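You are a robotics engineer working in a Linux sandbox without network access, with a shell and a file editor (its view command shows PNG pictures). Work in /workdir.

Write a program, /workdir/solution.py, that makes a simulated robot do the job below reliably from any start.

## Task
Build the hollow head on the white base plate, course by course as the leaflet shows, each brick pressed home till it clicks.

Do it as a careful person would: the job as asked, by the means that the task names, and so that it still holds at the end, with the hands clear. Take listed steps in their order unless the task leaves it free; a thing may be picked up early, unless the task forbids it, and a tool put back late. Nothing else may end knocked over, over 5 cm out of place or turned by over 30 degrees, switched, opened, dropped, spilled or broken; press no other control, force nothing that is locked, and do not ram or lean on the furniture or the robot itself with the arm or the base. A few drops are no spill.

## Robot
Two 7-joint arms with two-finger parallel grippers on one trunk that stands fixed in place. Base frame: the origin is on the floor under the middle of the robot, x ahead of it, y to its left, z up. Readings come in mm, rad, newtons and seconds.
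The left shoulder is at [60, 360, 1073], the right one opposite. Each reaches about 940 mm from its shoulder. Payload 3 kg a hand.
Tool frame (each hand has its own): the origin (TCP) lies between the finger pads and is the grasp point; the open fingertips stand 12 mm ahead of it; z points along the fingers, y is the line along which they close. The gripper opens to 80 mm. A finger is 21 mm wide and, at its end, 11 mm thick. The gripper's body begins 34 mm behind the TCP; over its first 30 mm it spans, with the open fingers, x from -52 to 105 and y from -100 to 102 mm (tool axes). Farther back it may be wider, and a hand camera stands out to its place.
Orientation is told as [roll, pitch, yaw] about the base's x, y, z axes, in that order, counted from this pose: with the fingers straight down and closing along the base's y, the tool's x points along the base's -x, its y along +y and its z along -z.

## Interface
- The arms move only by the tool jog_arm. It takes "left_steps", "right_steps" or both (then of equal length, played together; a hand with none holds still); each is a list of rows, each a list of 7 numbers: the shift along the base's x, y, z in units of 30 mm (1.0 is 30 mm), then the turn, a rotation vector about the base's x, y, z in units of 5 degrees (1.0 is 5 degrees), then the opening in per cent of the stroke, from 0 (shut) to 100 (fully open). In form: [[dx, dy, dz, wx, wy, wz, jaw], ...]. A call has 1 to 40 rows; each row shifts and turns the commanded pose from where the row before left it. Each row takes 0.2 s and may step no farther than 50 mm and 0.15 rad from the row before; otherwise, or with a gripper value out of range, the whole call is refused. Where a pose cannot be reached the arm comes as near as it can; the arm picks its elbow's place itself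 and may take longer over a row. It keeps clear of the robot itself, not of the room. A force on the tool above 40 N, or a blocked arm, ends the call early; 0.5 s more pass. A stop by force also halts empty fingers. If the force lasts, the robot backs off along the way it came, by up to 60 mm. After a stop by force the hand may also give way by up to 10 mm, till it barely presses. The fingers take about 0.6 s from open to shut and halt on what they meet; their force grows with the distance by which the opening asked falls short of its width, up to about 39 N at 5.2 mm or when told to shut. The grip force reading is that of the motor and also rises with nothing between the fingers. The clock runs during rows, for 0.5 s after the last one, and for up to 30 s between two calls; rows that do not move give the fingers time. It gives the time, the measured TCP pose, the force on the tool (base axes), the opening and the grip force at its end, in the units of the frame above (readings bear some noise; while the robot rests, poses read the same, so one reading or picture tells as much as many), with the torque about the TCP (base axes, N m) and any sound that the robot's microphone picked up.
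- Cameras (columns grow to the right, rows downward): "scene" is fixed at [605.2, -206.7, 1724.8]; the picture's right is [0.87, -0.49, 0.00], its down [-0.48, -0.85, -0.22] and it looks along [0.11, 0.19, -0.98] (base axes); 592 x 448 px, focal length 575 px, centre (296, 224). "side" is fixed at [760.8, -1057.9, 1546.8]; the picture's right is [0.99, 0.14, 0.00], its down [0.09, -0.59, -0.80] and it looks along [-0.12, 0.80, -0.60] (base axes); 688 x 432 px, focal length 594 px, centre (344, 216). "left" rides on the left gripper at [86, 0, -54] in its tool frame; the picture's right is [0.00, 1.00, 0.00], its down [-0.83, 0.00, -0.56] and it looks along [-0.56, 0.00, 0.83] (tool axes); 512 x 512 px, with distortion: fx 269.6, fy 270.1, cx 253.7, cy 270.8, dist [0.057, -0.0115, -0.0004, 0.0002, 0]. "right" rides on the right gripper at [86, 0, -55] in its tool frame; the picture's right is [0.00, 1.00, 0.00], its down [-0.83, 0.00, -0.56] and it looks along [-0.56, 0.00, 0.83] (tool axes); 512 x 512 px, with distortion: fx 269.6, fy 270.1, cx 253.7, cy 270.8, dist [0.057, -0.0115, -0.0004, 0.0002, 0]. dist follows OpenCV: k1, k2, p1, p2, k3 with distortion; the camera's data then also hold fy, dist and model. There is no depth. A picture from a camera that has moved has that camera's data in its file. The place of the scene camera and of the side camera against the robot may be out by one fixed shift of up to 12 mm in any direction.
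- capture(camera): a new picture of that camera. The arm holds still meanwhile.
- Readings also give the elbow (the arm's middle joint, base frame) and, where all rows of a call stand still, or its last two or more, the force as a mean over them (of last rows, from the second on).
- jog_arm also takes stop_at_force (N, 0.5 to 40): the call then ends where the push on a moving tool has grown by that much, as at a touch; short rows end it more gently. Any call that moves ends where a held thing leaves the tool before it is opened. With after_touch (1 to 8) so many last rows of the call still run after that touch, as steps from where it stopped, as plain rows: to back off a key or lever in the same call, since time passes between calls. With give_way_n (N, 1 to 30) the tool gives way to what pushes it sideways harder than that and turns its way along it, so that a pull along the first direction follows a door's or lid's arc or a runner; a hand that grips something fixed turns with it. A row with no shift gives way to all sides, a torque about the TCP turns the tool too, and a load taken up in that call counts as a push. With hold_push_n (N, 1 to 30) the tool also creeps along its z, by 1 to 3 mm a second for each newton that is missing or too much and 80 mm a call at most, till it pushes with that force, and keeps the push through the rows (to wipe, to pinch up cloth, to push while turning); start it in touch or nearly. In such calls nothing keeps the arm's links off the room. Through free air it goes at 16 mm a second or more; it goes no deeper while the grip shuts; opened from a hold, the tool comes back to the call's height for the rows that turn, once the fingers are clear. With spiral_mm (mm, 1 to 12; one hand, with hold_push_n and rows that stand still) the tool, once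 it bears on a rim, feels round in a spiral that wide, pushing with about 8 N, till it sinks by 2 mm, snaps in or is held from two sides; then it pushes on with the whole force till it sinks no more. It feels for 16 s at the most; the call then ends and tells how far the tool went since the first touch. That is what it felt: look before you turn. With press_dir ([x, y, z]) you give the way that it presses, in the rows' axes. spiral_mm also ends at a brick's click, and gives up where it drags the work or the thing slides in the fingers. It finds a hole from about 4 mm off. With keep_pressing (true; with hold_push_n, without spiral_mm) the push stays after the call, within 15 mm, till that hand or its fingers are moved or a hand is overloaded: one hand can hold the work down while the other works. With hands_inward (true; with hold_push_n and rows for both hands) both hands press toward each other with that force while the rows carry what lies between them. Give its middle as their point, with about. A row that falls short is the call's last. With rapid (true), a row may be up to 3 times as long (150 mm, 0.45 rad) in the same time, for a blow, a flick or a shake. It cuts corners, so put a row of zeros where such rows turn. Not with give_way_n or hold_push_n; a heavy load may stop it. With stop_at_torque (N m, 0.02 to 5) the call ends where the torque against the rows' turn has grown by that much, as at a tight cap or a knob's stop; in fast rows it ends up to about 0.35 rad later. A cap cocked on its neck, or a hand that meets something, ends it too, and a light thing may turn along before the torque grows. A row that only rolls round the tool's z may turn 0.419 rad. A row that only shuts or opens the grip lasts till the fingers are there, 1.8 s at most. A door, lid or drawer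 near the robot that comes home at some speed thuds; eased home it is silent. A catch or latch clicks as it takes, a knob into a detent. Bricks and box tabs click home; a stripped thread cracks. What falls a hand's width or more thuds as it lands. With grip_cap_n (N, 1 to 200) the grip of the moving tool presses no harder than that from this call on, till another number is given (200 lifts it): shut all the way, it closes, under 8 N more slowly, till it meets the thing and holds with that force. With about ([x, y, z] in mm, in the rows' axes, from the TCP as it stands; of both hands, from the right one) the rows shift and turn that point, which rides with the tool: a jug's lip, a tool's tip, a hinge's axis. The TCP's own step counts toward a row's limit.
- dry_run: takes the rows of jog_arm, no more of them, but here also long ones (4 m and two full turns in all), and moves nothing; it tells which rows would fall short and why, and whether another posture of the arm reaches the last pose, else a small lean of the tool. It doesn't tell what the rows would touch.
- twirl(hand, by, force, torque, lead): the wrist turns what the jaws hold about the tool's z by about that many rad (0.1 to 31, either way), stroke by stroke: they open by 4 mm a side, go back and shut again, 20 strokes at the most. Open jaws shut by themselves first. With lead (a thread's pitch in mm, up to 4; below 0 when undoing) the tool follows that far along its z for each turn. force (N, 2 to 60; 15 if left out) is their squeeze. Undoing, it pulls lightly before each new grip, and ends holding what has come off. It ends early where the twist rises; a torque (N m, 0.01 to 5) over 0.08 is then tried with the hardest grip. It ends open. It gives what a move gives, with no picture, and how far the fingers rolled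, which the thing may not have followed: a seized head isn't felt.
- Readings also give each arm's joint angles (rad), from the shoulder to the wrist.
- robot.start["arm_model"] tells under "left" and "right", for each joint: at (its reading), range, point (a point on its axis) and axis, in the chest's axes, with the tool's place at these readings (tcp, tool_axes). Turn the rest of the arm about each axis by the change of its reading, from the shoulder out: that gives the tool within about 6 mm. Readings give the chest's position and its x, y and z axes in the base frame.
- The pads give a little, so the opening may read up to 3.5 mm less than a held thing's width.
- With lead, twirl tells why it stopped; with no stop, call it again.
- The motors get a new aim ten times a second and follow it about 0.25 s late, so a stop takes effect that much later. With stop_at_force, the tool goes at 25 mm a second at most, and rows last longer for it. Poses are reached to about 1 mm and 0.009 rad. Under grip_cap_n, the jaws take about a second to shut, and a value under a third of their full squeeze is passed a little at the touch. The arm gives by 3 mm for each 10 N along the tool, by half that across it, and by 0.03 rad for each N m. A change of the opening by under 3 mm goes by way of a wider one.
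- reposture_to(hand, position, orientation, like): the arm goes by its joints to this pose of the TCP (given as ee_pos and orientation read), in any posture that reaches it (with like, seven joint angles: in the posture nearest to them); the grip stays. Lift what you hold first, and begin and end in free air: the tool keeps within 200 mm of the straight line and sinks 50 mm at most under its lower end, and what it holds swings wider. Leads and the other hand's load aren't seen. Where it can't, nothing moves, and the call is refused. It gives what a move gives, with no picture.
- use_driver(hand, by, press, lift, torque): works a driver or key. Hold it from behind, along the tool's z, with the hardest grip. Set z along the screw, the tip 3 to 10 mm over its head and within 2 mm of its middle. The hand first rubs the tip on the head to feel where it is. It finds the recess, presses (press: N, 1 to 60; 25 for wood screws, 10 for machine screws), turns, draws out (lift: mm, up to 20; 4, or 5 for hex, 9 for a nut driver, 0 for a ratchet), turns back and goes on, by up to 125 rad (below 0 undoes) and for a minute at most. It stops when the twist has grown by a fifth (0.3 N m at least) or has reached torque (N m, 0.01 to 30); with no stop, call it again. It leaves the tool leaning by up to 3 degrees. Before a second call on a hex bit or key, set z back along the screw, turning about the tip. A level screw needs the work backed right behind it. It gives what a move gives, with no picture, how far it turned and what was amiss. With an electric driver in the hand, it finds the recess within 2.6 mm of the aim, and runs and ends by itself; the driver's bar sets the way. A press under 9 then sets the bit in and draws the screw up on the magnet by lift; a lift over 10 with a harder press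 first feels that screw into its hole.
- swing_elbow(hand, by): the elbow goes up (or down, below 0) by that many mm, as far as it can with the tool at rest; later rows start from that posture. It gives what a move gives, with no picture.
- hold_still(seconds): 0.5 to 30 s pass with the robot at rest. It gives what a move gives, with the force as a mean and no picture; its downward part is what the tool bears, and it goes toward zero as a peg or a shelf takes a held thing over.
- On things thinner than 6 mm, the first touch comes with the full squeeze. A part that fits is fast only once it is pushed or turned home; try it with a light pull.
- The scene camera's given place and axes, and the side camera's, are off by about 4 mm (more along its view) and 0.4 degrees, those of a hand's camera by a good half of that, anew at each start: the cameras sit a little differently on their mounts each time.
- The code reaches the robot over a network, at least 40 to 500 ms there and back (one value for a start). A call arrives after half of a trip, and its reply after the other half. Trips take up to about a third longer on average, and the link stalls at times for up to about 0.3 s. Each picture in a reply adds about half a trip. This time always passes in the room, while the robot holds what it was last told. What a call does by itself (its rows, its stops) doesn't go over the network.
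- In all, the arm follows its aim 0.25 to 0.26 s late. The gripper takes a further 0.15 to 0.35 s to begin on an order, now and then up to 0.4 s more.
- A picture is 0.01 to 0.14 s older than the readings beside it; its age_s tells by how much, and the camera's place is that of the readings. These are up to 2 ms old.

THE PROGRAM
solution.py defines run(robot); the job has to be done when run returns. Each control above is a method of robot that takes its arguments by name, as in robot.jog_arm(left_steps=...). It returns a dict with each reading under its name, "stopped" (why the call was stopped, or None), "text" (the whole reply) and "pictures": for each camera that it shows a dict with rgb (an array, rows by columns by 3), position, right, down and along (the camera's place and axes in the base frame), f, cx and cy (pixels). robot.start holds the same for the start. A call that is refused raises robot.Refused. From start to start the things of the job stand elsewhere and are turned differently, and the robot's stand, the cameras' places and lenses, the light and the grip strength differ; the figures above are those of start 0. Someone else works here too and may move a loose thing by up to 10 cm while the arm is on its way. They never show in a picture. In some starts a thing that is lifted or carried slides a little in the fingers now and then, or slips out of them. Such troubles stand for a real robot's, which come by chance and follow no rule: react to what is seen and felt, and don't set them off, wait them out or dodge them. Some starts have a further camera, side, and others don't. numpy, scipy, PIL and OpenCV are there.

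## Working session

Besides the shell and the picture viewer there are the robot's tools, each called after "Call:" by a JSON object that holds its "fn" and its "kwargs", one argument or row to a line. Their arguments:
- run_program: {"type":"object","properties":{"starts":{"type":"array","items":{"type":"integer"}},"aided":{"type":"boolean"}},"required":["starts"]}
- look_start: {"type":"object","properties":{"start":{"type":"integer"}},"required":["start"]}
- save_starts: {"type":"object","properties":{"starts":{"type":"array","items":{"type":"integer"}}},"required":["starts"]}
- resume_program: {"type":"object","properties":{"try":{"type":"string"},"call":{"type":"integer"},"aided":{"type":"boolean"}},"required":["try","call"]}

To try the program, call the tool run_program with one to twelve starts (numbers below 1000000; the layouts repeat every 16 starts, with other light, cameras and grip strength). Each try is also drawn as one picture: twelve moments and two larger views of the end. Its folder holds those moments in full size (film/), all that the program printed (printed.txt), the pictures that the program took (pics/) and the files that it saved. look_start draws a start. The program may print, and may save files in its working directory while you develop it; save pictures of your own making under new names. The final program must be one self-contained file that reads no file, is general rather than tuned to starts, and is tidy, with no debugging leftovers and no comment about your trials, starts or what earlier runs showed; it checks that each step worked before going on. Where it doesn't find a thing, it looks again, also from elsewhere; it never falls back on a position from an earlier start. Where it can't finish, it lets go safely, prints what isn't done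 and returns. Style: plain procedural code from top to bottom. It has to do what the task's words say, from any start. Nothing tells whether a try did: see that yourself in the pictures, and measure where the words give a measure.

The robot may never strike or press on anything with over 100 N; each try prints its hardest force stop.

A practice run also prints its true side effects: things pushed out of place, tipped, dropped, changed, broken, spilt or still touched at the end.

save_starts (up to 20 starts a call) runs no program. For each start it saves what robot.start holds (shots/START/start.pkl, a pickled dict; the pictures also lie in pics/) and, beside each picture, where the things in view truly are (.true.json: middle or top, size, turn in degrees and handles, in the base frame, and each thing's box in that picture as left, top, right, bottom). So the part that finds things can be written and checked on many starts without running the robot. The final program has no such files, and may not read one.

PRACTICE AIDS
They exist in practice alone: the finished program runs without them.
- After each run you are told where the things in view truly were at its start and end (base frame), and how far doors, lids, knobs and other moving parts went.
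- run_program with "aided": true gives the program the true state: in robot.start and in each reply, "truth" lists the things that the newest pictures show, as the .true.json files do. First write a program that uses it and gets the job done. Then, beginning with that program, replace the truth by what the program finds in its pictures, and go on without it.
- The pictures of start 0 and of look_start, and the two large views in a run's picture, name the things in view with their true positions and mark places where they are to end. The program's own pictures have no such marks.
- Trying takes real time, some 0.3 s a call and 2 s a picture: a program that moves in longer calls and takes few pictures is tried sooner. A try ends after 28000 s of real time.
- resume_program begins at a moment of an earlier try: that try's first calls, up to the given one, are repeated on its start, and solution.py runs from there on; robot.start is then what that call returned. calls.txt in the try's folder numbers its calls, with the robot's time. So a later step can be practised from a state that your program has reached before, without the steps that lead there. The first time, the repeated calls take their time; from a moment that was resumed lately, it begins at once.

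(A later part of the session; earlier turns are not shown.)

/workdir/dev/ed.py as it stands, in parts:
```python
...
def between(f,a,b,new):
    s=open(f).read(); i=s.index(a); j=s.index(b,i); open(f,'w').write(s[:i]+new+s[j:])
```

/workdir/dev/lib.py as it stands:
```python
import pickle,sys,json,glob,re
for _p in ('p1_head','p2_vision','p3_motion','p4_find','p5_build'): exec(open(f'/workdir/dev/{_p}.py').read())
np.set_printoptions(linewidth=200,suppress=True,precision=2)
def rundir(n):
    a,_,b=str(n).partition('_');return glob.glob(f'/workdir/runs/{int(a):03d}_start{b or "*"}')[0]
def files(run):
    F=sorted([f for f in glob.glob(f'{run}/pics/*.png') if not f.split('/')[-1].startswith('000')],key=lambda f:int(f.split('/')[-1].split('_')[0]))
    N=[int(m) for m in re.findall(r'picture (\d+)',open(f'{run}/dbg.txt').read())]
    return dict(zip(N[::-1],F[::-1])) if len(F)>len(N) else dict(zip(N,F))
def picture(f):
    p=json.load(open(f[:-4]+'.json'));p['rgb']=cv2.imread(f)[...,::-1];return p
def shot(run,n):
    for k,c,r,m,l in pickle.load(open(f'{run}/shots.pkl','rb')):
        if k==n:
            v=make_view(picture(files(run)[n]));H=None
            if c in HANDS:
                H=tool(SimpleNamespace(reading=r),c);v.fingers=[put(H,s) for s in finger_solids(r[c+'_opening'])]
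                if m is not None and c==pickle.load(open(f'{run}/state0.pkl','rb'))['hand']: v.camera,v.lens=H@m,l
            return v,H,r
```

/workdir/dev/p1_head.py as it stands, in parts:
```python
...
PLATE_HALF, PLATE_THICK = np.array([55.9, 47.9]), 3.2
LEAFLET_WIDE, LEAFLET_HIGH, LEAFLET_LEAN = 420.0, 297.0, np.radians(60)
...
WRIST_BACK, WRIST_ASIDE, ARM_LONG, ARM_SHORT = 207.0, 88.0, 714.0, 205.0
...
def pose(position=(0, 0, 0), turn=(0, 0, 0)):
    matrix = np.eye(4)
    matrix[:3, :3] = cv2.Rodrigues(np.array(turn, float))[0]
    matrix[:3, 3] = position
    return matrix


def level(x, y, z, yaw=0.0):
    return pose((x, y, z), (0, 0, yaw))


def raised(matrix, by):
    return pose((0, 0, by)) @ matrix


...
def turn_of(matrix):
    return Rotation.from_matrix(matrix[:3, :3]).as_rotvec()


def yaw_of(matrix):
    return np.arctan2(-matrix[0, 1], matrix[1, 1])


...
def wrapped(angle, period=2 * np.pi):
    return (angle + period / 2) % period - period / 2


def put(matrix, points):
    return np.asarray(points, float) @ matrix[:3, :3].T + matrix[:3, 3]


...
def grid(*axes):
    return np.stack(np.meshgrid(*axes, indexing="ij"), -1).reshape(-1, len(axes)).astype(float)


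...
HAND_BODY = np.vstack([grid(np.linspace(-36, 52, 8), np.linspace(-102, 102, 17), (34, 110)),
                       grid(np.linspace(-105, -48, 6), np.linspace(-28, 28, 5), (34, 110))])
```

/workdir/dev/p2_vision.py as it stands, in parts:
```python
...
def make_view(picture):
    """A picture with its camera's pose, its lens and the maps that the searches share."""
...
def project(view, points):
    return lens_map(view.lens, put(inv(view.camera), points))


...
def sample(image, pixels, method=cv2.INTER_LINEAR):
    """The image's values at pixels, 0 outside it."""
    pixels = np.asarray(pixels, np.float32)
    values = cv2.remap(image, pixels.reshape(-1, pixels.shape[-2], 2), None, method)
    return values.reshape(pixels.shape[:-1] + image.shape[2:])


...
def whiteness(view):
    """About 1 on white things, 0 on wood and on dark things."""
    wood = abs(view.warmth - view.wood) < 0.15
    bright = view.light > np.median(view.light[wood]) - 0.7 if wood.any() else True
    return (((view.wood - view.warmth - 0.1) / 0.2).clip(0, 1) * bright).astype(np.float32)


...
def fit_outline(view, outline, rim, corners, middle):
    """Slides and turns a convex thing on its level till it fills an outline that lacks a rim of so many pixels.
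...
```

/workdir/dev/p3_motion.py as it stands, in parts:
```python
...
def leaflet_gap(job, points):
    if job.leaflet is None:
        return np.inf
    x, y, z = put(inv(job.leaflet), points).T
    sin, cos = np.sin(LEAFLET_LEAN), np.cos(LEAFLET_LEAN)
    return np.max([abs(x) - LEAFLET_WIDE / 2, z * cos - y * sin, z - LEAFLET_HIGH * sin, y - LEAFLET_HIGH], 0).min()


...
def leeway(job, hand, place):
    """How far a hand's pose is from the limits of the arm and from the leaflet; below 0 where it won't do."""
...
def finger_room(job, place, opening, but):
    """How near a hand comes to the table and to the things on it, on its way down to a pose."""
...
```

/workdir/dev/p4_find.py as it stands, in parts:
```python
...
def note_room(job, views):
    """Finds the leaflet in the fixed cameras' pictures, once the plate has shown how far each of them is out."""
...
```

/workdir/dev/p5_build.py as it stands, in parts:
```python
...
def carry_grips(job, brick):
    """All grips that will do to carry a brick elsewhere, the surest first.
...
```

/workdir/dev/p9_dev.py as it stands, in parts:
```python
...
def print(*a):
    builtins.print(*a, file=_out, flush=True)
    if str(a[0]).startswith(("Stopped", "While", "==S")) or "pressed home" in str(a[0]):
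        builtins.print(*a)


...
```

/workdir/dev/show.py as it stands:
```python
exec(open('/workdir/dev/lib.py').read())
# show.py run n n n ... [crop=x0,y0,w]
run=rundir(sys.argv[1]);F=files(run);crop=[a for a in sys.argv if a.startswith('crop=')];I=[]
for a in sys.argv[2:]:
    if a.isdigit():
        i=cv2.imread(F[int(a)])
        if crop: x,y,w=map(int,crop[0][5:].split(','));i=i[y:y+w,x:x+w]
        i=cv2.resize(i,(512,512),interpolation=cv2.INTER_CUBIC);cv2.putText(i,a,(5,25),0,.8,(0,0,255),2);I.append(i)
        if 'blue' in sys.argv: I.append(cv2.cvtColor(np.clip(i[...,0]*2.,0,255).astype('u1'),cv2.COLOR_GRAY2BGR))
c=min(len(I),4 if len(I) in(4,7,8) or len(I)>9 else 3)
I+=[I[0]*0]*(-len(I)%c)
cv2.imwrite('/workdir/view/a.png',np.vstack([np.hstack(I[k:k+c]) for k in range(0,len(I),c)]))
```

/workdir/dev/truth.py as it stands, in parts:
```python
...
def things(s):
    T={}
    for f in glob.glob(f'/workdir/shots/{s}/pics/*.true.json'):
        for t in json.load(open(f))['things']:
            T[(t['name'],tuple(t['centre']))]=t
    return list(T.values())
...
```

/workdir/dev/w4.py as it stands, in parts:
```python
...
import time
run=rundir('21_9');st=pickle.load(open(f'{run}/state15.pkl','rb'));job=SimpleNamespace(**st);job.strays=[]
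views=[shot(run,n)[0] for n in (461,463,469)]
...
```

```bash
cd /workdir/dev; cat > y2.py <<'E'
exec(open('/workdir/dev/lib.py').read())
run=rundir('27_105');job=SimpleNamespace(**pickle.load(open(run+'/state15.pkl','rb')))
print(job.shoulder,job.hand,job.leaflet[:3,3],np.degrees(yaw_of(job.leaflet)))
for b in job.loose: print(b.colour,b.length,b.pose[:2,3],np.degrees(yaw_of(b.pose)),put(inv(job.leaflet),b.pose[:3,3]))
b=[b for b in job.loose if b.colour=='black'][0]
R=[]
for g in carry_grips(job,b):
    p=b.pose@g.pose;hand=g.hand
    shoulder = job.shoulder[hand]
    inward = put(inv(p), shoulder)[:2]
    wrist = put(p, (*inward * WRIST_ASIDE / norm(inward), WRIST_BACK))
    R.append((min(leeway(job,g.hand,raised(p,by)) for by in (0,60)),g.hand,ARM_LONG-norm(wrist-shoulder),leaflet_gap(job, put(p, HAND_BODY)),finger_room(job,p,g.width+7,b),np.degrees(turn_of(g.pose)).round()))
for r in sorted(R,key=lambda r:-r[0])[:60:4]: print(r)
E
python3 y2.py; grep -n "leaflet" ../runs/027_start105/dbg.txt; python3 show.py 27_105 $(grep "picture.*scene" ../runs/027_start105/dbg.txt | tail -1 | awk '{print $2}') $(grep "picture.*side" ../runs/027_start105/dbg.txt | tail -1 | awk '{print $2}')
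```

```text
{'left': array([  60. ,  360.1, 1072.9]), 'right': array([  60. , -359.9, 1072.9])} left [652.06 -72.78 740.79] 135.0
yellow 3 [532.2  112.96] 154.49999999999997 [216.09 -46.58   0.  ]
yellow 3 [624.74 240.1 ] 82.50000000000001 [ 240.56 -201.91    0.  ]
black 4 [840.8  -93.16] 8.25 [-147.87 -119.04    0.  ]
(np.float64(-12.97357644624152), 'left', np.float64(-12.620156273866428), np.float64(-2.9735764462415197), np.float64(5.7999999999999545), array([-52.,   8., 154.]))
(np.float64(-19.157194201547554), 'left', np.float64(-19.157194201547554), np.float64(3.2021883481177333), np.float64(5.7999999999999545), array([-52.,   8., 154.]))
(np.float64(-24.879273262801803), 'left', np.float64(-24.879273262801803), np.float64(2.8902731977092344), np.float64(5.7999999999999545), array([  57.,    0., -171.]))
(np.float64(-25.792258419348855), 'left', np.float64(-25.792258419348855), np.float64(7.353437601474465), np.float64(3.0), array([-52.,   8., 154.]))
(np.float64(-28.305112493757747), 'left', np.float64(-28.305112493757747), np.float64(6.8435433503667795), np.float64(5.7999999999999545), array([-42.,   7., 157.]))
(np.float64(-31.013853758777145), 'left', np.float64(-31.013853758777145), np.float64(14.3046868548313), np.float64(5.7999999999999545), array([-52.,   8., 154.]))
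(np.float64(-32.74072467844697), 'left', np.float64(-31.973688266318277), np.float64(45.58815611384062), np.float64(3.0), array([-35.,  25., 104.]))
(np.float64(-33.176934660374286), 'left', np.float64(-33.176934660374286), np.float64(16.31701470917286), np.float64(5.7999999999999545), array([-52.,   8., 154.]))
(np.float64(-33.2658962980791), 'left', np.float64(-27.948562382588307), np.float64(50.097141936660776), np.float64(5.7999999999999545), array([-35.,  25., 104.]))
(np.float64(-33.893728017135686), 'left', np.float64(-33.893728017135686), np.float64(14.917014709172882), np.float64(3.0), array([-52.,   8., 154.]))
(np.float64(-34.56243997753256), 'left', np.float64(-34.56243997753256), np.float64(43.98280315178089), np.float64(5.7999999999999545), array([-35.,  25., 104.]))
(np.float64(-36.142682522753034), 'left', np.float64(-36.142682522753034), np.float64(5.217711933120212), np.float64(5.7999999999999545), array([-31.,   5., 159.]))
(np.float64(-37.034955681972065), 'left', np.float64(-37.034955681972065), np.float64(14.617287245425246), np.float64(5.7999999999999545), array([  57.,    0., -171.]))
(np.float64(-37.64072060739147), 'left', np.float64(-37.64072060739147), np.float64(12.076494218067914), np.float64(5.7999999999999545), array([  47.,   -0., -174.]))
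(np.float64(-37.90928655429104), 'left', np.float64(-37.90928655429104), np.float64(51.90527200506053), np.float64(3.0), array([-28.,  20., 105.]))
5:leaflet [812.23 285.4  739.7 ] -61.6 {'scene': array([-15.,   0.,   0.]), 'side': array([-15.,   0.,   0.])}
34:leaflet [652.06 -72.78 740.79] 135.0 {'scene': array([-13.86,  -0.37,   0.  ]), 'side': array([-13.86,  -0.37,   0.  ])}
```

View /workdir/view/a.png

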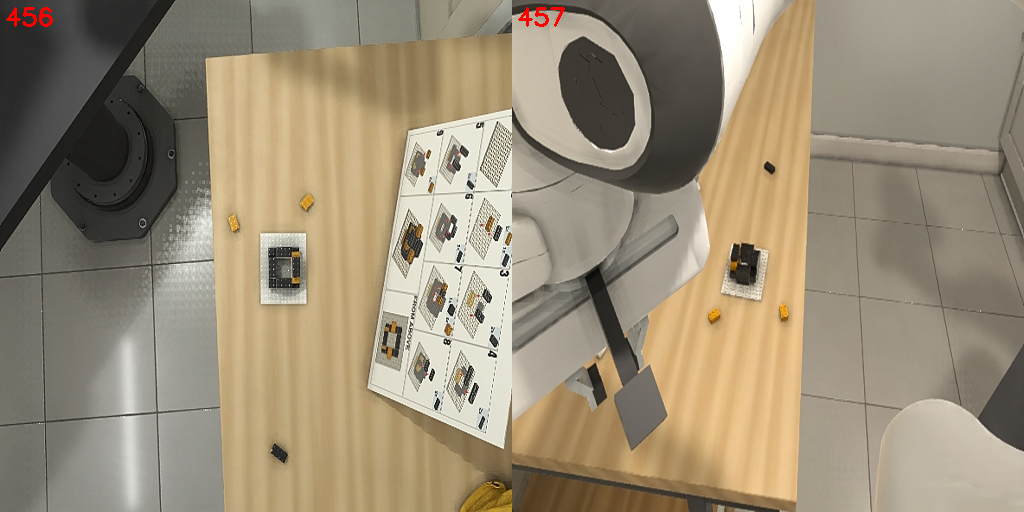

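```bash
cd /workdir/dev; cat > y3.py <<'E'
exec(open('/workdir/dev/lib.py').read())
from truth import things
def ink(view):
    dark=cv2.morphologyEx(view.light,cv2.MORPH_BLACKHAT,np.ones((7,7)))>0.35
    return cv2.blur(dark.astype(np.float32),(25,25))
I=[]
for a in sys.argv[1:]:
    if '_' in a:
        F=list(files(rundir(a)).values())[:2]
    else: F=[f'/workdir/shots/{a}/pics/000_{c}.png' for c in('scene','side')]
    for f in F:
        v=make_view(picture(f));g=lambda m:cv2.cvtColor((m*255).clip(0,255).astype('u1'),cv2.COLOR_GRAY2BGR)
        I.append(np.vstack([cv2.resize(x,(300,220),interpolation=cv2.INTER_AREA) for x in (v.rgb[...,::-1].astype('u1'),g(whiteness(v)),g(ink(v)*8))]))
cv2.imwrite('/workdir/view/a.png',np.vstack([np.hstack(I[:6]),np.hstack(I[6:12])]))
E
python3 y3.py 27_105 27_109 27_107 27_102 27_114 27_104; grep -h "^leaflet" ../runs/027*/dbg.txt | cut -c1-40 | paste - -
```

```text
leaflet [793.25 225.17 739.8 ] -44.5 {'s	leaflet [797.47 227.76 740.29] -44.5 {'s
leaflet [663.41 177.51 739.8 ] -53.7 {'s	leaflet [664.87 180.01 740.4 ] -53.2 {'s
leaflet [732.08  70.36 744.8 ] -46.5 {'s	leaflet [730.42  73.09 739.71] -47.4 {'s
leaflet [681.6  186.54 749.9 ] -49.0 {'s	leaflet [683.99 192.9  740.28] -49.2 {'s
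leaflet [802.93 -22.64 739.8 ] -29.3 {'s	leaflet [802.4  -14.36 740.27] -29.5 {'s
leaflet [812.23 285.4  739.7 ] -61.6 {'s	leaflet [652.06 -72.78 740.79] 135.0 {'s
leaflet [795.71  62.05 744.8 ] -36.5 {'s	leaflet [798.92  62.11 740.27] -35.8 {'s
leaflet [634.06 272.1  739.7 ] -50.1 {'s	leaflet [636.67 271.79 740.23] -49.7 {'s
leaflet [791.66 186.14 739.8 ] -57.6 {'s	leaflet [792.4  184.22 739.9 ] -57.6 {'s
leaflet [ 541.46 -454.51  739.9 ] -93.1 	leaflet [ 539.66 -452.16  740.33] -93.2 
leaflet [ 921.23 -139.49  744.8 ] -88.9 	leaflet [ 918.76 -137.19  744.8 ] -89.2 
leaflet [ 920.19 -136.95  739.87] -88.9 	leaflet [942.82 239.73 744.8 ] -35.3 {'s
leaflet [943.99 239.34 739.83] -35.0 {'s	
```

View /workdir/view/a.png

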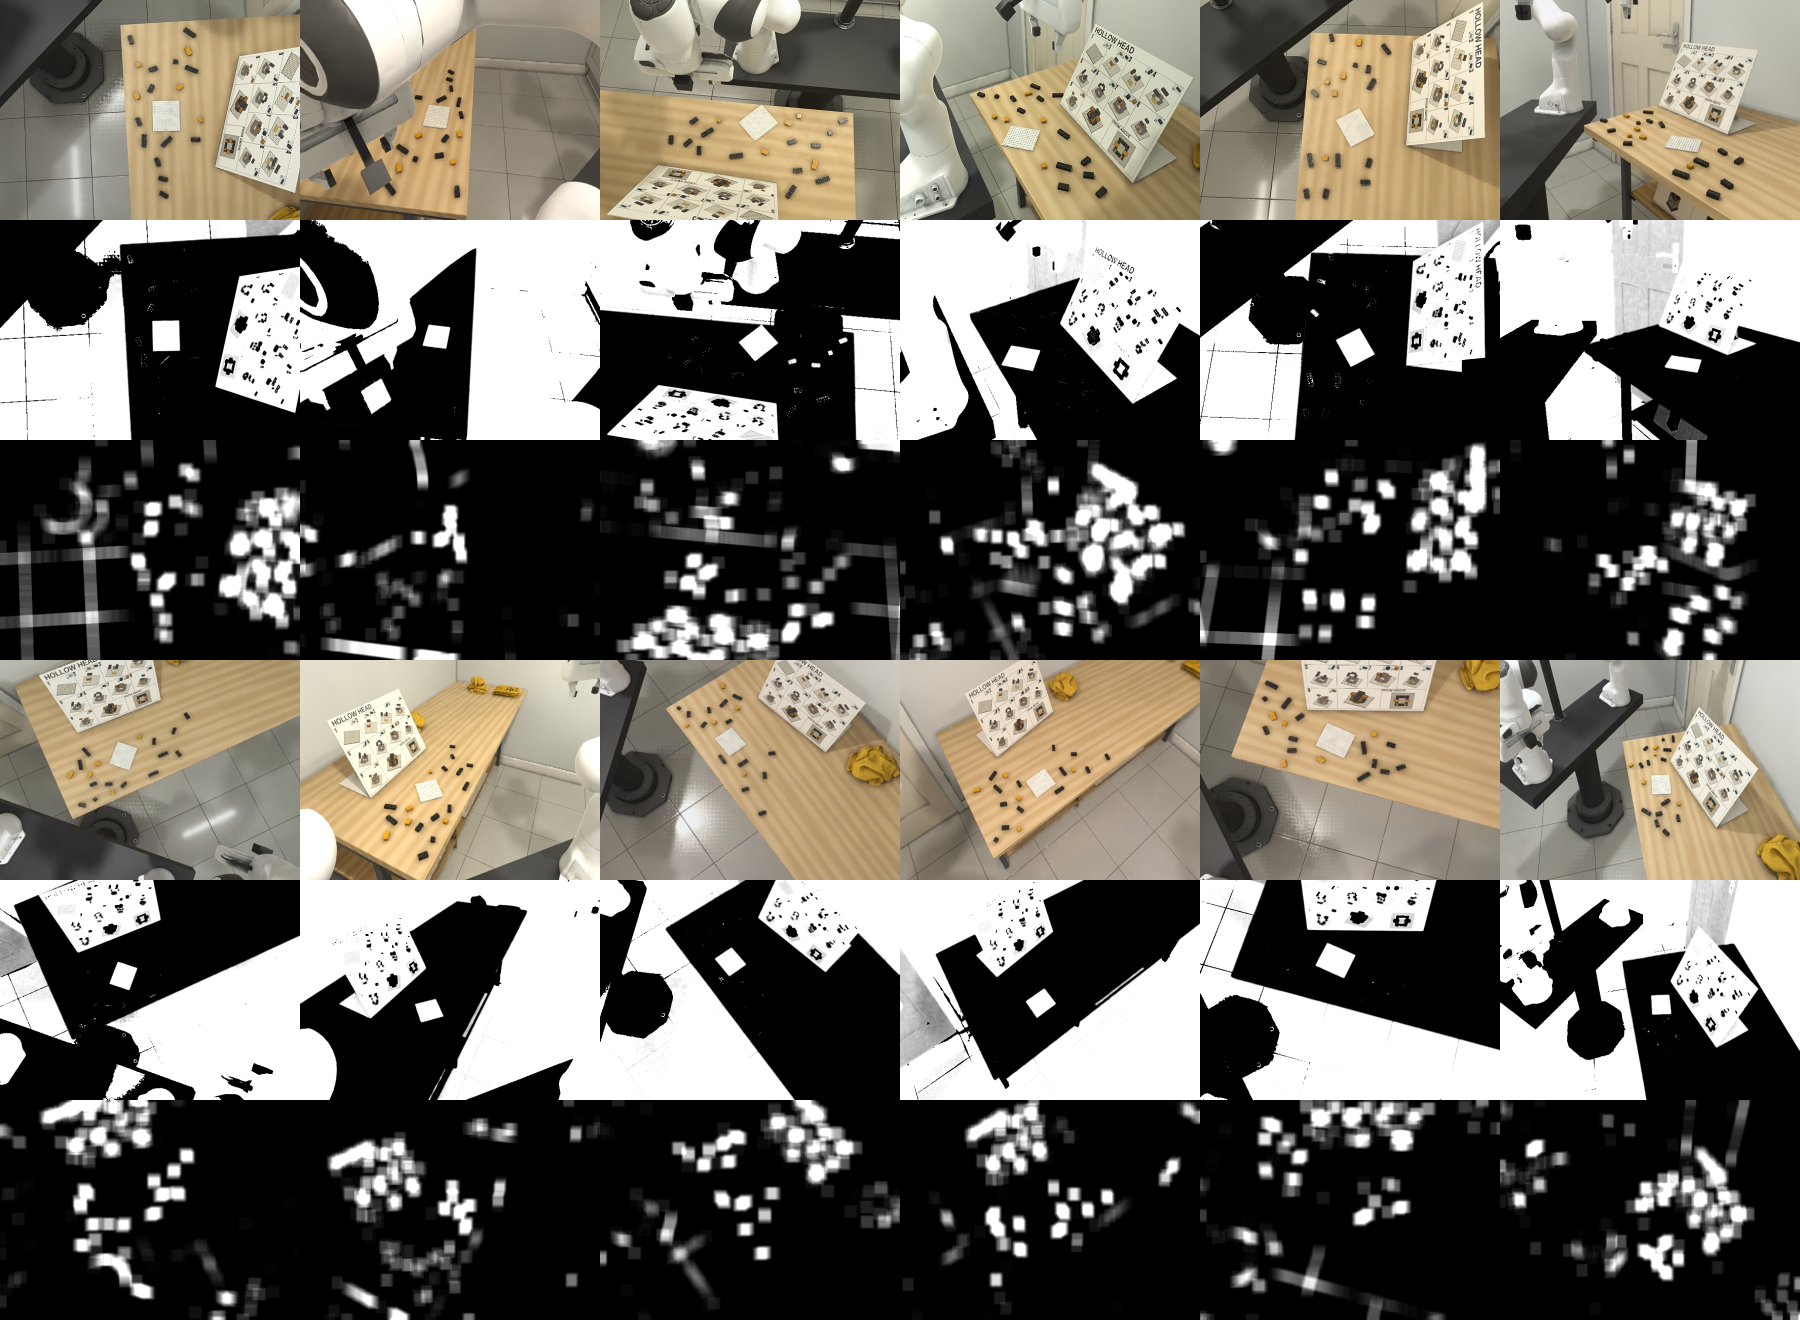

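```bash
cd /workdir/dev; cp p2_vision.py old/p2_r27.py; cat > e4.py <<'E'
exec(open('ed.py').read())
V,M,F,B,H='p2_vision.py','p3_motion.py','p4_find.py','p5_build.py','p1_head.py'
between(V,'def search_leaflet(views, plate):','def fit_outline(','''def printed_part(white):
    """About 1 where a white ground is dotted with figures, 0 where it is plain or merely lined."""
    figures = cv2.morphologyEx(white, cv2.MORPH_BLACKHAT, np.ones((21, 21)))
    figures = cv2.morphologyEx(figures, cv2.MORPH_OPEN, np.ones((3, 3)))
    return (cv2.blur(figures, (41, 41)) / 0.05).clip(0, 1)


def search_leaflet(views, plate):
    """Pose of the middle of the leaflet's foot (x along it, y into the leaflet), or None.

    It is sought as a printed white sheet with wood round it, which faces the plate and the robot.
    """
    slope = np.array([0, np.cos(LEAFLET_LEAN), np.sin(LEAFLET_LEAN)])
    across, up = np.linspace(-0.47, 0.47, 12) * LEAFLET_WIDE, np.linspace(0.08, 0.9, 6) * LEAFLET_HIGH

    def rim(margin):
        sides = [(side * (LEAFLET_WIDE / 2 + margin), high) for side in (-1, 1) for high in up]
        return [(wide, -margin) for wide in across] + sides

    def stands(trials, sheet):
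        points = np.array([(wide, 0, -1) + high * slope for wide, high in sheet])
        cos, sin = np.cos(trials[:, :1]), np.sin(trials[:, :1])
        x, y = points[:, 0] + trials[:, 1:2], points[:, 1] + trials[:, 2:3]
        return np.stack([cos * x - sin * y, sin * x + cos * y, points[:, 2] + 0 * x], -1) + plate[:3, 3]

    maps = [(view, cv2.morphologyEx(whiteness(view), cv2.MORPH_CLOSE, np.ones((5, 5))), printed_part(whiteness(view)),
             (abs(view.warmth - view.wood) < 0.25).astype(np.float32)) for view in views]
    outward = np.arctan2(-plate[0, 3], plate[1, 3])
    trials = grid(outward + np.radians(np.arange(-100, 101, 5)), np.arange(-400, 401, 30), np.arange(40, 460, 15))
    for margin, step in ((16, 1.0), (10, 0.4), (6, 0.2), (5, 0.1)):
        score = np.zeros(len(trials))
        for view, white, printed, wood in maps:
            inner, outer, face = (project(view, stands(trials, sheet))
                                  for sheet in (rim(-margin), rim(margin), grid(across[1::3], up[:3] + 20)))
            score += (sample(white, inner) * sample(wood, outer)).mean(1) * (0.2 + sample(printed, face).mean(1))
        best = trials[np.argsort(-score)[:6]]
        nearby = np.linspace(-1, 1, 7) * step
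        trials = (best[:, None] + grid(nearby * 0.07, nearby * 30, nearby * 15)).reshape(-1, 3)
    print("   leaflet score", score.max())  #DBG
    if score.max() < 0.2:
        return None
    return level(*stands(best[:1], [(0, 0)])[0, 0, :2], plate[2, 3] - PLATE_THICK, best[0, 0])


''')
E
python3 e4.py; python3 -c "print(41*27*28)"; cat > y4.py <<'E'
exec(open('/workdir/dev/lib.py').read())
from truth import things
import builtins,time
for s in sys.argv[1:]:
    if '_' in s:
        F=list(files(rundir(s)).values())[:2];st=pickle.load(open(rundir(s)+'/state0.pkl','rb'));plate=st['plate']
    else:
        pl=[t for t in things(s) if 'plate' in t['name']][0];plate=level(*pl['centre'][:2],743.2,np.radians(pl['yaw']))
        F=glob.glob(f'/workdir/shots/{s}/pics/000_s*.png')
    F=[f for f in F if 'scene' in f or 'side' in f];out=[];ref=None
    for use in (('scene','side'),('scene',)):
        job=SimpleNamespace(plate=plate,table=740.,shifts={})
        views={c:make_view(picture(f)) for c in use for f in F if c in f.split('/')[-1]}
        L=[];print=lambda *a:L.append(a)
        try: note_room(job,views)
        except Trouble as e: out.append('NONE %.2f'%L[0][1]);continue
        rel=inv(job.leaflet)@plate
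        out.append(f"{L[0][1]:.2f} {rel[:2,3].round()} {np.degrees(yaw_of(job.leaflet)):.0f} out{np.degrees(wrapped(yaw_of(job.leaflet)-np.arctan2(-plate[0,3],plate[1,3]))):.0f}")
    builtins.print(int(s.split('_')[-1])%16,s,out,flush=True)
E
(python3 y4.py $(seq 0 15) $(seq 100 107) > /tmp/a.txt 2>&1 & python3 y4.py $(seq 108 119) $(ls ../runs | grep ^027 | sed 's/027_start/27_/') > /tmp/b.txt 2>&1; wait); cat /tmp/a.txt /tmp/b.txt | sort -n
```

```text
30996
0 0 ['1.69 [ -18. -314.] -57 out42', '0.92 [ -16. -313.] -57 out42']
0 112 ['1.74 [ -14. -316.] -57 out42', '0.98 [ -22. -314.] -56 out43']
1 1 ['1.48 [-126. -293.] -88 out3', '0.97 [-124. -297.] -89 out3']
1 113 ['1.87 [-122. -296.] -89 out3', '1.02 [-126. -298.] -89 out3']
1 27_113 ['1.69 [-120. -333.] -89 out2', '1.03 [-126. -337.] -88 out3']
2 114 ['1.46 [-148. -258.] -35 out46', '0.92 [-148. -258.] -35 out46']
2 2 ['1.87 [-144. -258.] -35 out46', '1.12 [-144. -257.] -35 out46']
2 27_114 ['1.65 [-146. -259.] -35 out46', '0.89 [-146. -259.] -35 out46']
3 115 ['1.84 [  46. -265.] -47 out44', '1.01 [  42. -265.] -48 out44']
3 3 ['1.61 [  50. -262.] -48 out43', '0.80 [  40. -264.] -47 out45']
4 100 ['1.85 [-118. -286.] -45 out34', '1.03 [-126. -286.] -44 out35']
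4 116 ['1.71 [-112. -287.] -45 out33', '0.96 [-116. -286.] -45 out34']
4 27_100 ['1.85 [-116. -289.] -44 out34', '1.02 [-126. -286.] -44 out35']
4 4 ['1.82 [-116. -290.] -45 out34', '0.99 [-124. -286.] -44 out34']
5 101 ['1.63 [  96. -246.] -54 out41', '0.81 [  90. -246.] -53 out42']
5 117 ['1.60 [ 102. -244.] -55 out40', '0.70 [  94. -243.] -54 out41']
5 27_101 ['1.64 [  96. -245.] -54 out41', '0.92 [  90. -247.] -53 out42']
5 5 ['1.58 [  92. -245.] -54 out41', '0.74 [  92. -245.] -54 out41']
6 102 ['1.81 [ -60. -188.] -47 out44', '0.93 [ -62. -188.] -47 out44']
6 118 ['1.61 [ -58. -189.] -47 out44', '0.75 [ -66. -189.] -47 out45']
6 27_102 ['1.92 [ -60. -188.] -47 out44', '1.05 [ -62. -188.] -47 out44']
6 6 ['1.84 [ -62. -187.] -47 out44', '1.09 [ -62. -186.] -47 out44']
7 103 ['2.01 [  60. -226.] -49 out41', '1.14 [  56. -225.] -49 out41']
7 119 ['1.61 [  62. -224.] -49 out41', '0.73 [  58. -225.] -49 out41']
7 27_103 ['2.04 [  58. -226.] -49 out41', '1.14 [  54. -225.] -49 out41']
7 7 ['1.59 [  58. -226.] -49 out41', '0.72 [  62. -226.] -49 out41']
8 104 ['1.84 [-110. -115.] -29 out67', '0.95 [-108. -116.] -29 out66']
8 27_104 ['1.84 [-104. -117.] -30 out66', '0.95 [-108. -116.] -29 out66']
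8 8 ['1.84 [-104. -118.] -31 out65', '1.07 [-104. -118.] -30 out65']
9 105 ['1.68 [  68. -212.] -62 out17', '1.04 [  70. -212.] -61 out18']
9 27_105 ['1.10 [  66. -211.] -62 out18', '1.07 [  64. -212.] -61 out18']
9 9 ['1.84 [  66. -212.] -61 out18', '1.09 [  64. -214.] -62 out17']
10 10 ['1.80 [ -88. -238.] -36 out63', '0.97 [ -88. -246.] -36 out62']
10 106 ['1.87 [ -82. -241.] -36 out62', '1.03 [ -82. -242.] -36 out62']
10 27_106 ['1.91 [ -82. -241.] -36 out62', '1.04 [ -80. -243.] -36 out62']
11 107 ['1.41 [ 158. -183.] -49 out38', '0.80 [ 158. -183.] -49 out38']
11 11 ['1.43 [ 166. -184.] -50 out38', '0.67 [ 170. -181.] -51 out36']
11 27_107 ['1.41 [ 164. -184.] -49 out38', '0.84 [ 166. -182.] -50 out38']
12 108 ['1.73 [  20. -238.] -58 out27', '1.01 [  10. -237.] -58 out28']
12 12 ['1.78 [  12. -238.] -57 out28', '0.99 [   8. -241.] -57 out28']
12 27_108 ['1.73 [  20. -238.] -58 out27', '1.03 [  10. -237.] -58 out28']
13 109 ['1.68 [-114. -214.] -93 out41', '1.03 [-118. -214.] -93 out41']
13 13 ['2.01 [-120. -212.] -93 out41', '1.07 [-120. -214.] -93 out41']
13 27_109 ['1.81 [-112. -211.] -93 out41', '1.03 [-116. -211.] -93 out41']
14 110 ['1.77 [ -30. -209.] -40 out54', '0.93 [ -32. -208.] -40 out54']
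14 14 ['1.70 [ -32. -209.] -39 out54', '0.88 [ -28. -212.] -40 out54']
15 111 ['1.75 [   4. -325.] -52 out30', '1.00 [ -10. -326.] -51 out31']
15 15 ['1.67 [ -14. -327.] -50 out32', '0.97 [ -16. -326.] -50 out32']
```

```bash
cd /workdir/dev; awk '/== part 13/,0' ../runs/027_start107/dbg.txt | grep -v "^   plate\|short\|press \|    off\|settled" | cut -c1-200 | awk '/== part 15/{p=1} p||/put down|gripped|== part/' | head -70; python3 - <<'E'
exec(open('/workdir/dev/lib.py').read())
for k in (0,5,10,13,14,15):
    job=SimpleNamespace(**pickle.load(open(rundir('27_107')+f'/state{k}.pkl','rb')))
    print(k,job.hand,[(b.pose[:2,3].round().tolist(),round(b.grain,1)) for b in job.loose if b.length==4 and b.colour=='black'])
E
```

```text
== part 13 black 2 call 373 t 675.7 loose 5 16:55:26
  gripped left 34.0 14.5 40.4 [  0.15  -0.26 -18.57] 0
  put down at [573.39 -71.51 758.8 ]
  gripped left 34.0 14.6 39.7 [  0.08  -0.49 -18.77] 0
  put down at [572.75 -71.27 759.  ]
  gripped left 34.0 14.7 39.9 [ -0.19  -0.23 -18.87] 0
  put down at [572.64 -71.23 759.1 ]
  gripped left 34.0 14.6 39.8 [  0.78  -0.03 -18.17] 0
  put down at [572.23 -71.07 758.4 ]
  gripped left 34.0 14.9 39.8 [  0.27  -0.12 -18.87] 0
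== part 14 black 4 call 523 t 903.6 loose 4 16:59:48
  gripped right 33.80000000000004 14.3 40.2 [ -0.66  -0.16 -15.27] 0.0
  put down at [ 608.09 -179.25  755.5 ]
  gripped left 34.0 14.6 40.2 [  0.11  -0.1  -15.87] 0
== part 15 black 4 call 560 t 980.6 loose 3 17:01:17
  picture 562 left
   not there
  sweep
   detour 0 110 0
   elbow [-126.6, 568.7, 1240.8] [-2.508, 1.211, 2.374, 2.599, -0.709, 1.62, 0.264]
   elbow [-139.6, 467.5, 1307.6] [-2.855, 0.972, 2.564, 2.634, -0.475, 1.417, 0.012] [ 0.94 -2.26 -0.6  -0.   -0.    0.  ]  [-0.063, -0.848, -0.319, 2.658, -0.241, 1.311, -0.213]
right_elbow: [-127.4, -373.9, 1338.1]
chest position: [0.1, -0.2, 1073.0]
chest axes: [[1.0, 0.0, 0.0], [0.0, 1.0, 0.0001], [0.0, -0.0001, 1.0]]
  picture 565 scene
  picture 566 side
   detour 0 110 0
  sweep
   elbow [-124.0, 569.6, 1241.5] [-2.498, 1.21, 2.379, 2.601, -0.71, 1.621, 0.283]
   elbow [-140.9, 469.3, 1309.6] [-2.845, 0.974, 2.567, 2.635, -0.48, 1.419, 0.03] [ 0.04  1.24 -0.6  -0.01 -0.   -0.  ]  [-0.065, -0.848, -0.319, 2.658, -0.241, 1.311, -0.215]
right_elbow: [-127.4, -373.9, 1338.1]
chest position: [0.1, -0.3, 1073.0]
chest axes: [[1.0, 0.0, 0.0], [0.0, 1.0, 0.0003], [0.0, -0.0003, 1.0]]
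  picture 570 scene
  picture 571 side
   detour 0 110 0
  picture 574 left
   not there
  sweep
   detour 0 230 0
   elbow [-125.3, 567.5, 1241.9] [-2.505, 1.215, 2.372, 2.602, -0.705, 1.62, 0.272]
   elbow [-138.5, 467.4, 1307.0] [-2.852, 0.976, 2.562, 2.635, -0.471, 1.419, 0.016] [ 1.44 -0.26  0.    0.   -0.01  0.  ]  [-0.065, -0.848, -0.318, 2.658, -0.241, 1.311, -0.215]
right_elbow: [-127.4, -373.9, 1338.1]
chest position: [0.1, -0.2, 1073.0]
chest axes: [[1.0, 0.0, 0.0], [0.0, 1.0, 0.0002], [0.0, -0.0002, 1.0]]
  picture 577 scene
  picture 578 side
   detour 0 110 0
Stopped: no black 2 x 4 brick could be taken.
   elbow [-130.9, 570.9, 1241.4] [-2.503, 1.21, 2.377, 2.604, -0.712, 1.613, 0.272]
   elbow [-139.4, 469.1, 1309.0] [-2.854, 0.974, 2.567, 2.642, -0.478, 1.408, 0.019] [-0.16  0.04  0.8  -0.01  0.    0.  ]  [-0.065, -0.848, -0.318, 2.658, -0.241, 1.311, -0.215]
right_elbow: [-127.4, -373.9, 1338.1]
chest position: [0.1, -0.2, 1073.0]
chest axes: [[1.0, 0.0, 0.0], [0.0, 1.0, 0.0002], [0.0, -0.0002, 1.0]]
left 212 [ 2.81  4.14 87.85] [ 1.03 -0.58 -0.87]
Not done: step 8, black 2 x 4 brick.
Not done: step 9, yellow 2 x 3 brick.
Not done: step 9, yellow 2 x 3 brick.
15 of 18 bricks are pressed home.
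0 left [([766.0, -82.0], np.float64(1.8)), ([471.0, 217.0], np.float64(1.9)), ([705.0, -202.0], np.float64(1.8)), ([661.0, -248.0], np.float64(1.8)), ([727.0, -27.0], np.float64(1.8)), ([331.0, 110.0], np.float64(1.9)), ([277.0, 210.0], np.float64(2.0)), ([410.0, 8.0], np.float64(1.9))]
5 left [([705.0, -202.0], np.float64(1.8)), ([661.0, -248.0], np.float64(1.8)), ([277.0, 210.0], np.float64(2.0)), ([326.0, 114.0], np.float64(1.0)), ([765.0, -81.0], np.float64(0.8))]
10 left [([661.0, -248.0], np.float64(1.8)), ([273.0, 210.0], np.float64(0.7)), ([704.0, -202.0], np.float64(0.8))]
13 left [([273.0, 210.0], np.float64(0.7)), ([664.0, -251.0], np.float64(0.6))]
14 left [([273.0, 210.0], np.float64(0.7)), ([664.0, -251.0], np.float64(0.6))]
15 left [([273.0, 210.0], np.float64(0.7))]
```

```bash
cd /workdir/dev; grep -v "^   plate\|press \|    off\|settled\|picture\|adjust\|eased" ../runs/027_start109/dbg.txt | cut -c1-210 | head -120
```

```text
   elbow [-137.8, 423.5, 1322.0] [0.134, -0.909, -0.475, 2.648, -0.377, 1.361, -0.089]
   elbow [-114.7, 330.4, 1350.5] [-0.246, -0.815, -0.175, 2.663, -0.131, 1.288, -0.33] [ 1.19 -1.74 -0.3   0.    0.    0.  ] angles: [-0.475, -0.49, 0.002, 2.724, 0.0, 0.906, -0.475]
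right_elbow: [-5.6, -324.0, 1390.2]
chest position: [0.0, -0.1, 1073.1]
chest axes: [[1.0, 0.0, 0.0], [0.0, 1.0, 0.0002], [0.0, -0.0002, 1.0]]
   unfold [-0.246, -0.815, -0.176, 2.663, -0.133, 1.288, -0.33] [0.461, 0.264, 0.82, 1.703, -0.206, 1.258, 0.14]
search plate (array([ 334. , -329. ,  743.1]), np.float64(136.0))
leaflet [ 541.46 -454.51  739.9 ] -93.1 {'scene': array([ 3., -9.,  0.]), 'side': array([-3., -6.,  0.])}
search plate (array([ 337. , -329. ,  738.1]), np.float64(136.0))
   ! reach out of reach, approached as far as the arm can: row 5 (row 5: the arm would meet the other arm; short by 11.0 mm and 0.087 rad)
   short [-21.28 -15.13  -4.31   0.11  -0.17  -0.  ]
leaflet [ 539.66 -452.16  740.33] -93.2 {'scene': array([ 1.48, -4.53,  0.  ]), 'side': array([-1.52, -1.53,  0.  ])}
== part 0 yellow 4 call 26 t 55.6 loose 18 16:43:58
  seen yellow 4 [ 475.29 -113.63] 168.8 0.48
  gripped left 34.0 14.3 30.2 [ -1.02  -1.1  -15.17] 0
   short [ 1.94  2.22 -4.17 -0.    0.   -0.01]
  plate [ 335.43 -324.19] -45.32 end 0.2199999999999971
   short [ 2.27  2.84 -2.87 -0.    0.   -0.01]
   ! None click
  clicked; bias [-0.04  0.  ]
== part 1 black 4 call 60 t 119.8 loose 17 16:45:12
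  seen black 4 [ 398.14 -196.75] 113.3 0.32
  gripped left 34.0 14.7 30.3 [ -0.54  -0.22 -15.77] 0
  plate [ 334.81 -322.81] -45.69 end 0.29999999999999716
   ! None click
  clicked; bias [-0.02  0.04]
== part 2 black 4 call 88 t 170.7 loose 16 16:46:13
   short [-0.95  4.22  3.73  0.    0.01 -0.01]
  seen black 4 [ 403.9 -110.1] 91.5 0.46
   short [-0.5   4.4   2.73 -0.    0.01 -0.  ]
  gripped left 34.0 14.7 29.6 [  0.49  -0.33 -15.18] 0
   ! reach out of reach, approached as far as the arm can: row 11 (row 11: the arm would meet the other arm; short by 10.0 mm and 0.035 rad)
   short [ -2.12 -11.02  -1.77  -0.     0.    -0.04]
  plate [ 335.05 -323.05] -45.73 end 0.7399999999999975
   short [-2.38  3.37  0.63 -0.    0.   -0.  ]
   ! stopped in row 11 (left hand): the force on the tool changed by as much as was asked; the commanded pose now lies on the row's line, as far along as the tool got None
  plate [ 335.2  -323.32] -45.76 end 0.01999999999999691
   ! None click
  clicked; bias [-0.05  0.09]
== part 3 black 4 call 120 t 229.2 loose 15 16:47:15
  seen black 4 [ 500.72 -171.71] 100.5 0.36
  gripped left 34.0 14.6 30.2 [  0.22  -0.46 -16.17] 0
  plate [ 335.29 -323.66] -46.1 end 0.13999999999999702
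   ! None click
  clicked; bias [-0.01  0.06]
== part 4 black 6 call 149 t 282.9 loose 14 16:48:09
   short [-0.94  1.65 -3.97  0.    0.    0.  ]
  seen black 6 [525.32 -83.59] 111.8 0.35
   short [-0.15  1.14 -3.97  0.    0.    0.  ]
  gripped left 34.0 14.7 29.8 [ -6.14   0.59 -15.06] 0
  plate [ 333.96 -322.01] -46.57 end 0.49999999999999734
   ! None click
  clicked; bias [-0.03  0.08]
== part 5 black 6 call 199 t 372.0 loose 13 16:49:53
   elbow [-79.8, 643.9, 1154.6] [-2.225, 1.487, 2.316, 2.571, -0.881, 1.868, 0.48]
   elbow [-139.0, 465.1, 1307.0] [-2.854, 0.979, 2.571, 2.644, -0.478, 1.408, 0.016] [-0.01  1.66  0.7  -0.01  0.01  0.01] [-0.707, -0.876, -0.396, 2.655, -0.311, 1.333, -0.895]
right_elbow: [-106.7, -259.2, 1337.3]
chest position: [-0.1, -0.1, 1073.1]
chest axes: [[1.0, 0.0, 0.0], [0.0, 1.0, 0.0002], [0.0, -0.0002, 1.0]]
  seen black 6 [ 467.27 -394.25] 102.8 0.39
  gripped right 65.80000000000007 46.5 29.9 [ -0.19  -1.07 -15.67] 0.0
  put down at [ 403.12 -237.35  756.  ]
   detour 0 110 0
   short [-3.97  1.65  2.1   0.    0.    0.01]
   unfold [-2.852, 0.981, 2.567, 2.646, -0.48, 1.408, 0.019] [1.171, 0.192, 0.021, 1.712, 0.002, 1.236, -0.002]
  seen black 6 [ 405.73 -235.85] 126.8 0.48
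  gripped left 34.0 14.7 30.0 [  6.57  -0.93 -15.56] 0
  plate [ 333.38 -323.07] -46.95 end 0.4599999999999973
   ! None click
  clicked; bias [0.02 0.03]
== part 6 black 6 call 252 t 486.2 loose 12 16:51:53
   elbow [-138.7, 423.3, 1326.9] [0.129, -0.911, -0.464, 2.648, -0.374, 1.363, -0.093]
   elbow [-102.1, 300.0, 1354.8] [-0.38, -0.808, -0.058, 2.663, -0.049, 1.283, -0.405] [ 0.99 -0.44 -1.9  -0.01 -0.   -0.  ] 82, -0.808, -0.091, 2.663, -0.068, 1.283, -1.127]
right_elbow: [-28.4, -214.1, 1352.6]
chest position: [0.0, -0.3, 1073.1]
chest axes: [[1.0, 0.0, -0.0001], [0.0, 1.0, 0.0003], [0.0001, -0.0003, 1.0]]
  seen black 6 [ 395.65 -509.2 ] 129.0 0.52
  gripped right 33.79999999999923 14.9 30.4 [ -0.57  -0.49 -14.88] 0.0
  put down at [ 402.93 -238.65  755.2 ]
   short [ 2.83 -2.95 -1.57  0.    0.    0.  ]
   ! stopped in row 13 (right hand): the force on the tool changed by as much as was asked; the commanded pose now lies on the row's line, as far along as the tool got None
   detour 0 110 0
   ! reach out of reach, approached as far as the arm can: row 16 (row 16: the arm would meet the other arm; short by 9.0 mm and 0.017 rad)
   short [ -2.46 -88.9   -3.6   -0.01   0.    -0.15]
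   unfold [-0.38, -0.808, -0.059, 2.663, -0.051, 1.283, -0.405] [2.393, -0.157, -1.211, 2.007, -0.162, 1.201, 0.206]
   ! reach out of reach, approached as far as the arm can: row 2 (row 2: joint 1 at its end (1 is at the shoulder); short by 27.0 mm and 0.07 rad)
   short [  99.13  -95.32 -256.27   -0.      0.01    0.78]
   ! reach out of reach, approached as far as the arm can: row 1 (row 1: joint 1 at its end (1 is at the shoulder); short by 28.0 mm and 0.087 rad)
   short [-21.16 -71.1   40.4    0.     0.01  -0.28]
   unfold [2.861, -0.422, -1.609, 1.993, -0.471, 1.171, 0.534] [2.861, -0.438, -1.604, 1.99, -0.487, 1.176, 0.543]
   ! reach out of reach, approached as far as the arm can: row 1 (row 1: joint 1 at its end (1 is at the shoulder); short by 35.0 mm and 0.035 rad)
   short [  93.1  -101.11 -256.27    0.      0.01   -0.22]
   ! reach out of reach, approached as far as the arm can: row 1 (row 1: joint 1 at its end (1 is at the shoulder); short by 36.0 mm and 0.035 rad)
   short [ 237.95  -34.16 -253.45   -0.13   -0.15    0.36]
   ! reach out of reach, approached as far as the arm can: row 1 (row 1: joint 1 at its end (1 is at the shoulder); short by 32.0 mm and 0.052 rad)
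   short [ 255.1   -22.11 -250.15   -0.18   -0.06   -0.63]
  sweep
   elbow [-93.8, 629.4, 1173.2] [0.862, -1.431, -0.822, 2.566, -0.846, 1.827, 0.433]
   elbow [-121.3, 352.2, 1345.8] [-0.164, -0.827, -0.244, 2.656, -0.187, 1.306, -0.284] [ 2.09 -2.54 -1.1  -0.   -0.    0.  ] -1.361, -0.817, 0.133, 2.665, 0.101, 1.286, -1.297]
right_elbow: [34.7, -189.7, 1348.1]
chest position: [0.0, 0.0, 1073.1]
chest axes: [[1.0, 0.0, -0.0001], [0.0, 1.0, 0.0001], [0.0001, -0.0001, 1.0]]
   ! reach out of reach, approached as far as the arm can: row 16 (row 16: the arm would meet the other arm; short by 10.0 mm and 0.017 rad)
   short [ -3.66 -88.4   -0.9   -0.    -0.    -0.15]
   unfold [-0.164, -0.827, -0.244, 2.656, -0.187, 1.306, -0.284] [2.334, -0.131, -1.168, 2.012, -0.127, 1.189, 0.178]
   ! reach out of reach, approached as far as the arm can: row 2 (row 2: joint 1 at its end (1 is at the shoulder); short by 25.0 mm and 0.07 rad)
   short [  94.7   -93.07 -254.37    0.01    0.      0.81]
   ! reach out of reach, approached as far as the arm can: row 1 (row 1: joint 1 at its end (1 is at the shoulder); short by 25.0 mm and 0.087 rad)
   short [-20.76 -71.9   42.4    0.01  -0.    -0.3 ]
   unfold [2.859, -0.428, -1.611, 1.998, -0.468, 1.162, 0.546] [2.855, -0.447, -1.602, 1.995, -0.485, 1.173, 0.559]
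   ! reach out of reach, approached as far as the arm can: row 1 (row 1: joint 1 at its end (1 is at the shoulder); short by 36.0 mm and 0.017 rad)
   short [  89.31  -98.89 -254.37    0.     -0.     -0.18]
   ! reach out of reach, approached as far as the arm can: row 1 (row 1: joint 1 at its end (1 is at the shoulder); short by 33.0 mm and 0.035 rad)
   short [ 236.55  -35.52 -250.35   -0.12   -0.15    0.37]
   ! reach out of reach, approached as far as the arm can: row 1 (row 1: joint 1 at its end (1 is at the shoulder); short by 36.0 mm and 0.07 rad)
   short [ 252.67  -23.24 -248.35   -0.17   -0.07   -0.62]
  sweep
   short [ 2.19 -2.84  2.3   0.    0.   -0.01]
   elbow [-93.2, 631.3, 1170.2] [0.862, -1.442, -0.829, 2.574, -0.853, 1.824, 0.447]
   elbow [-117.7, 350.0, 1346.2] [-0.171, -0.827, -0.241, 2.667, -0.182, 1.295, -0.279] [ 2.09 -2.44  1.8   0.   -0.   -0.01] ngles: [-1.36, -0.817, 0.131, 2.665, 0.099, 1.286, -1.295]
```

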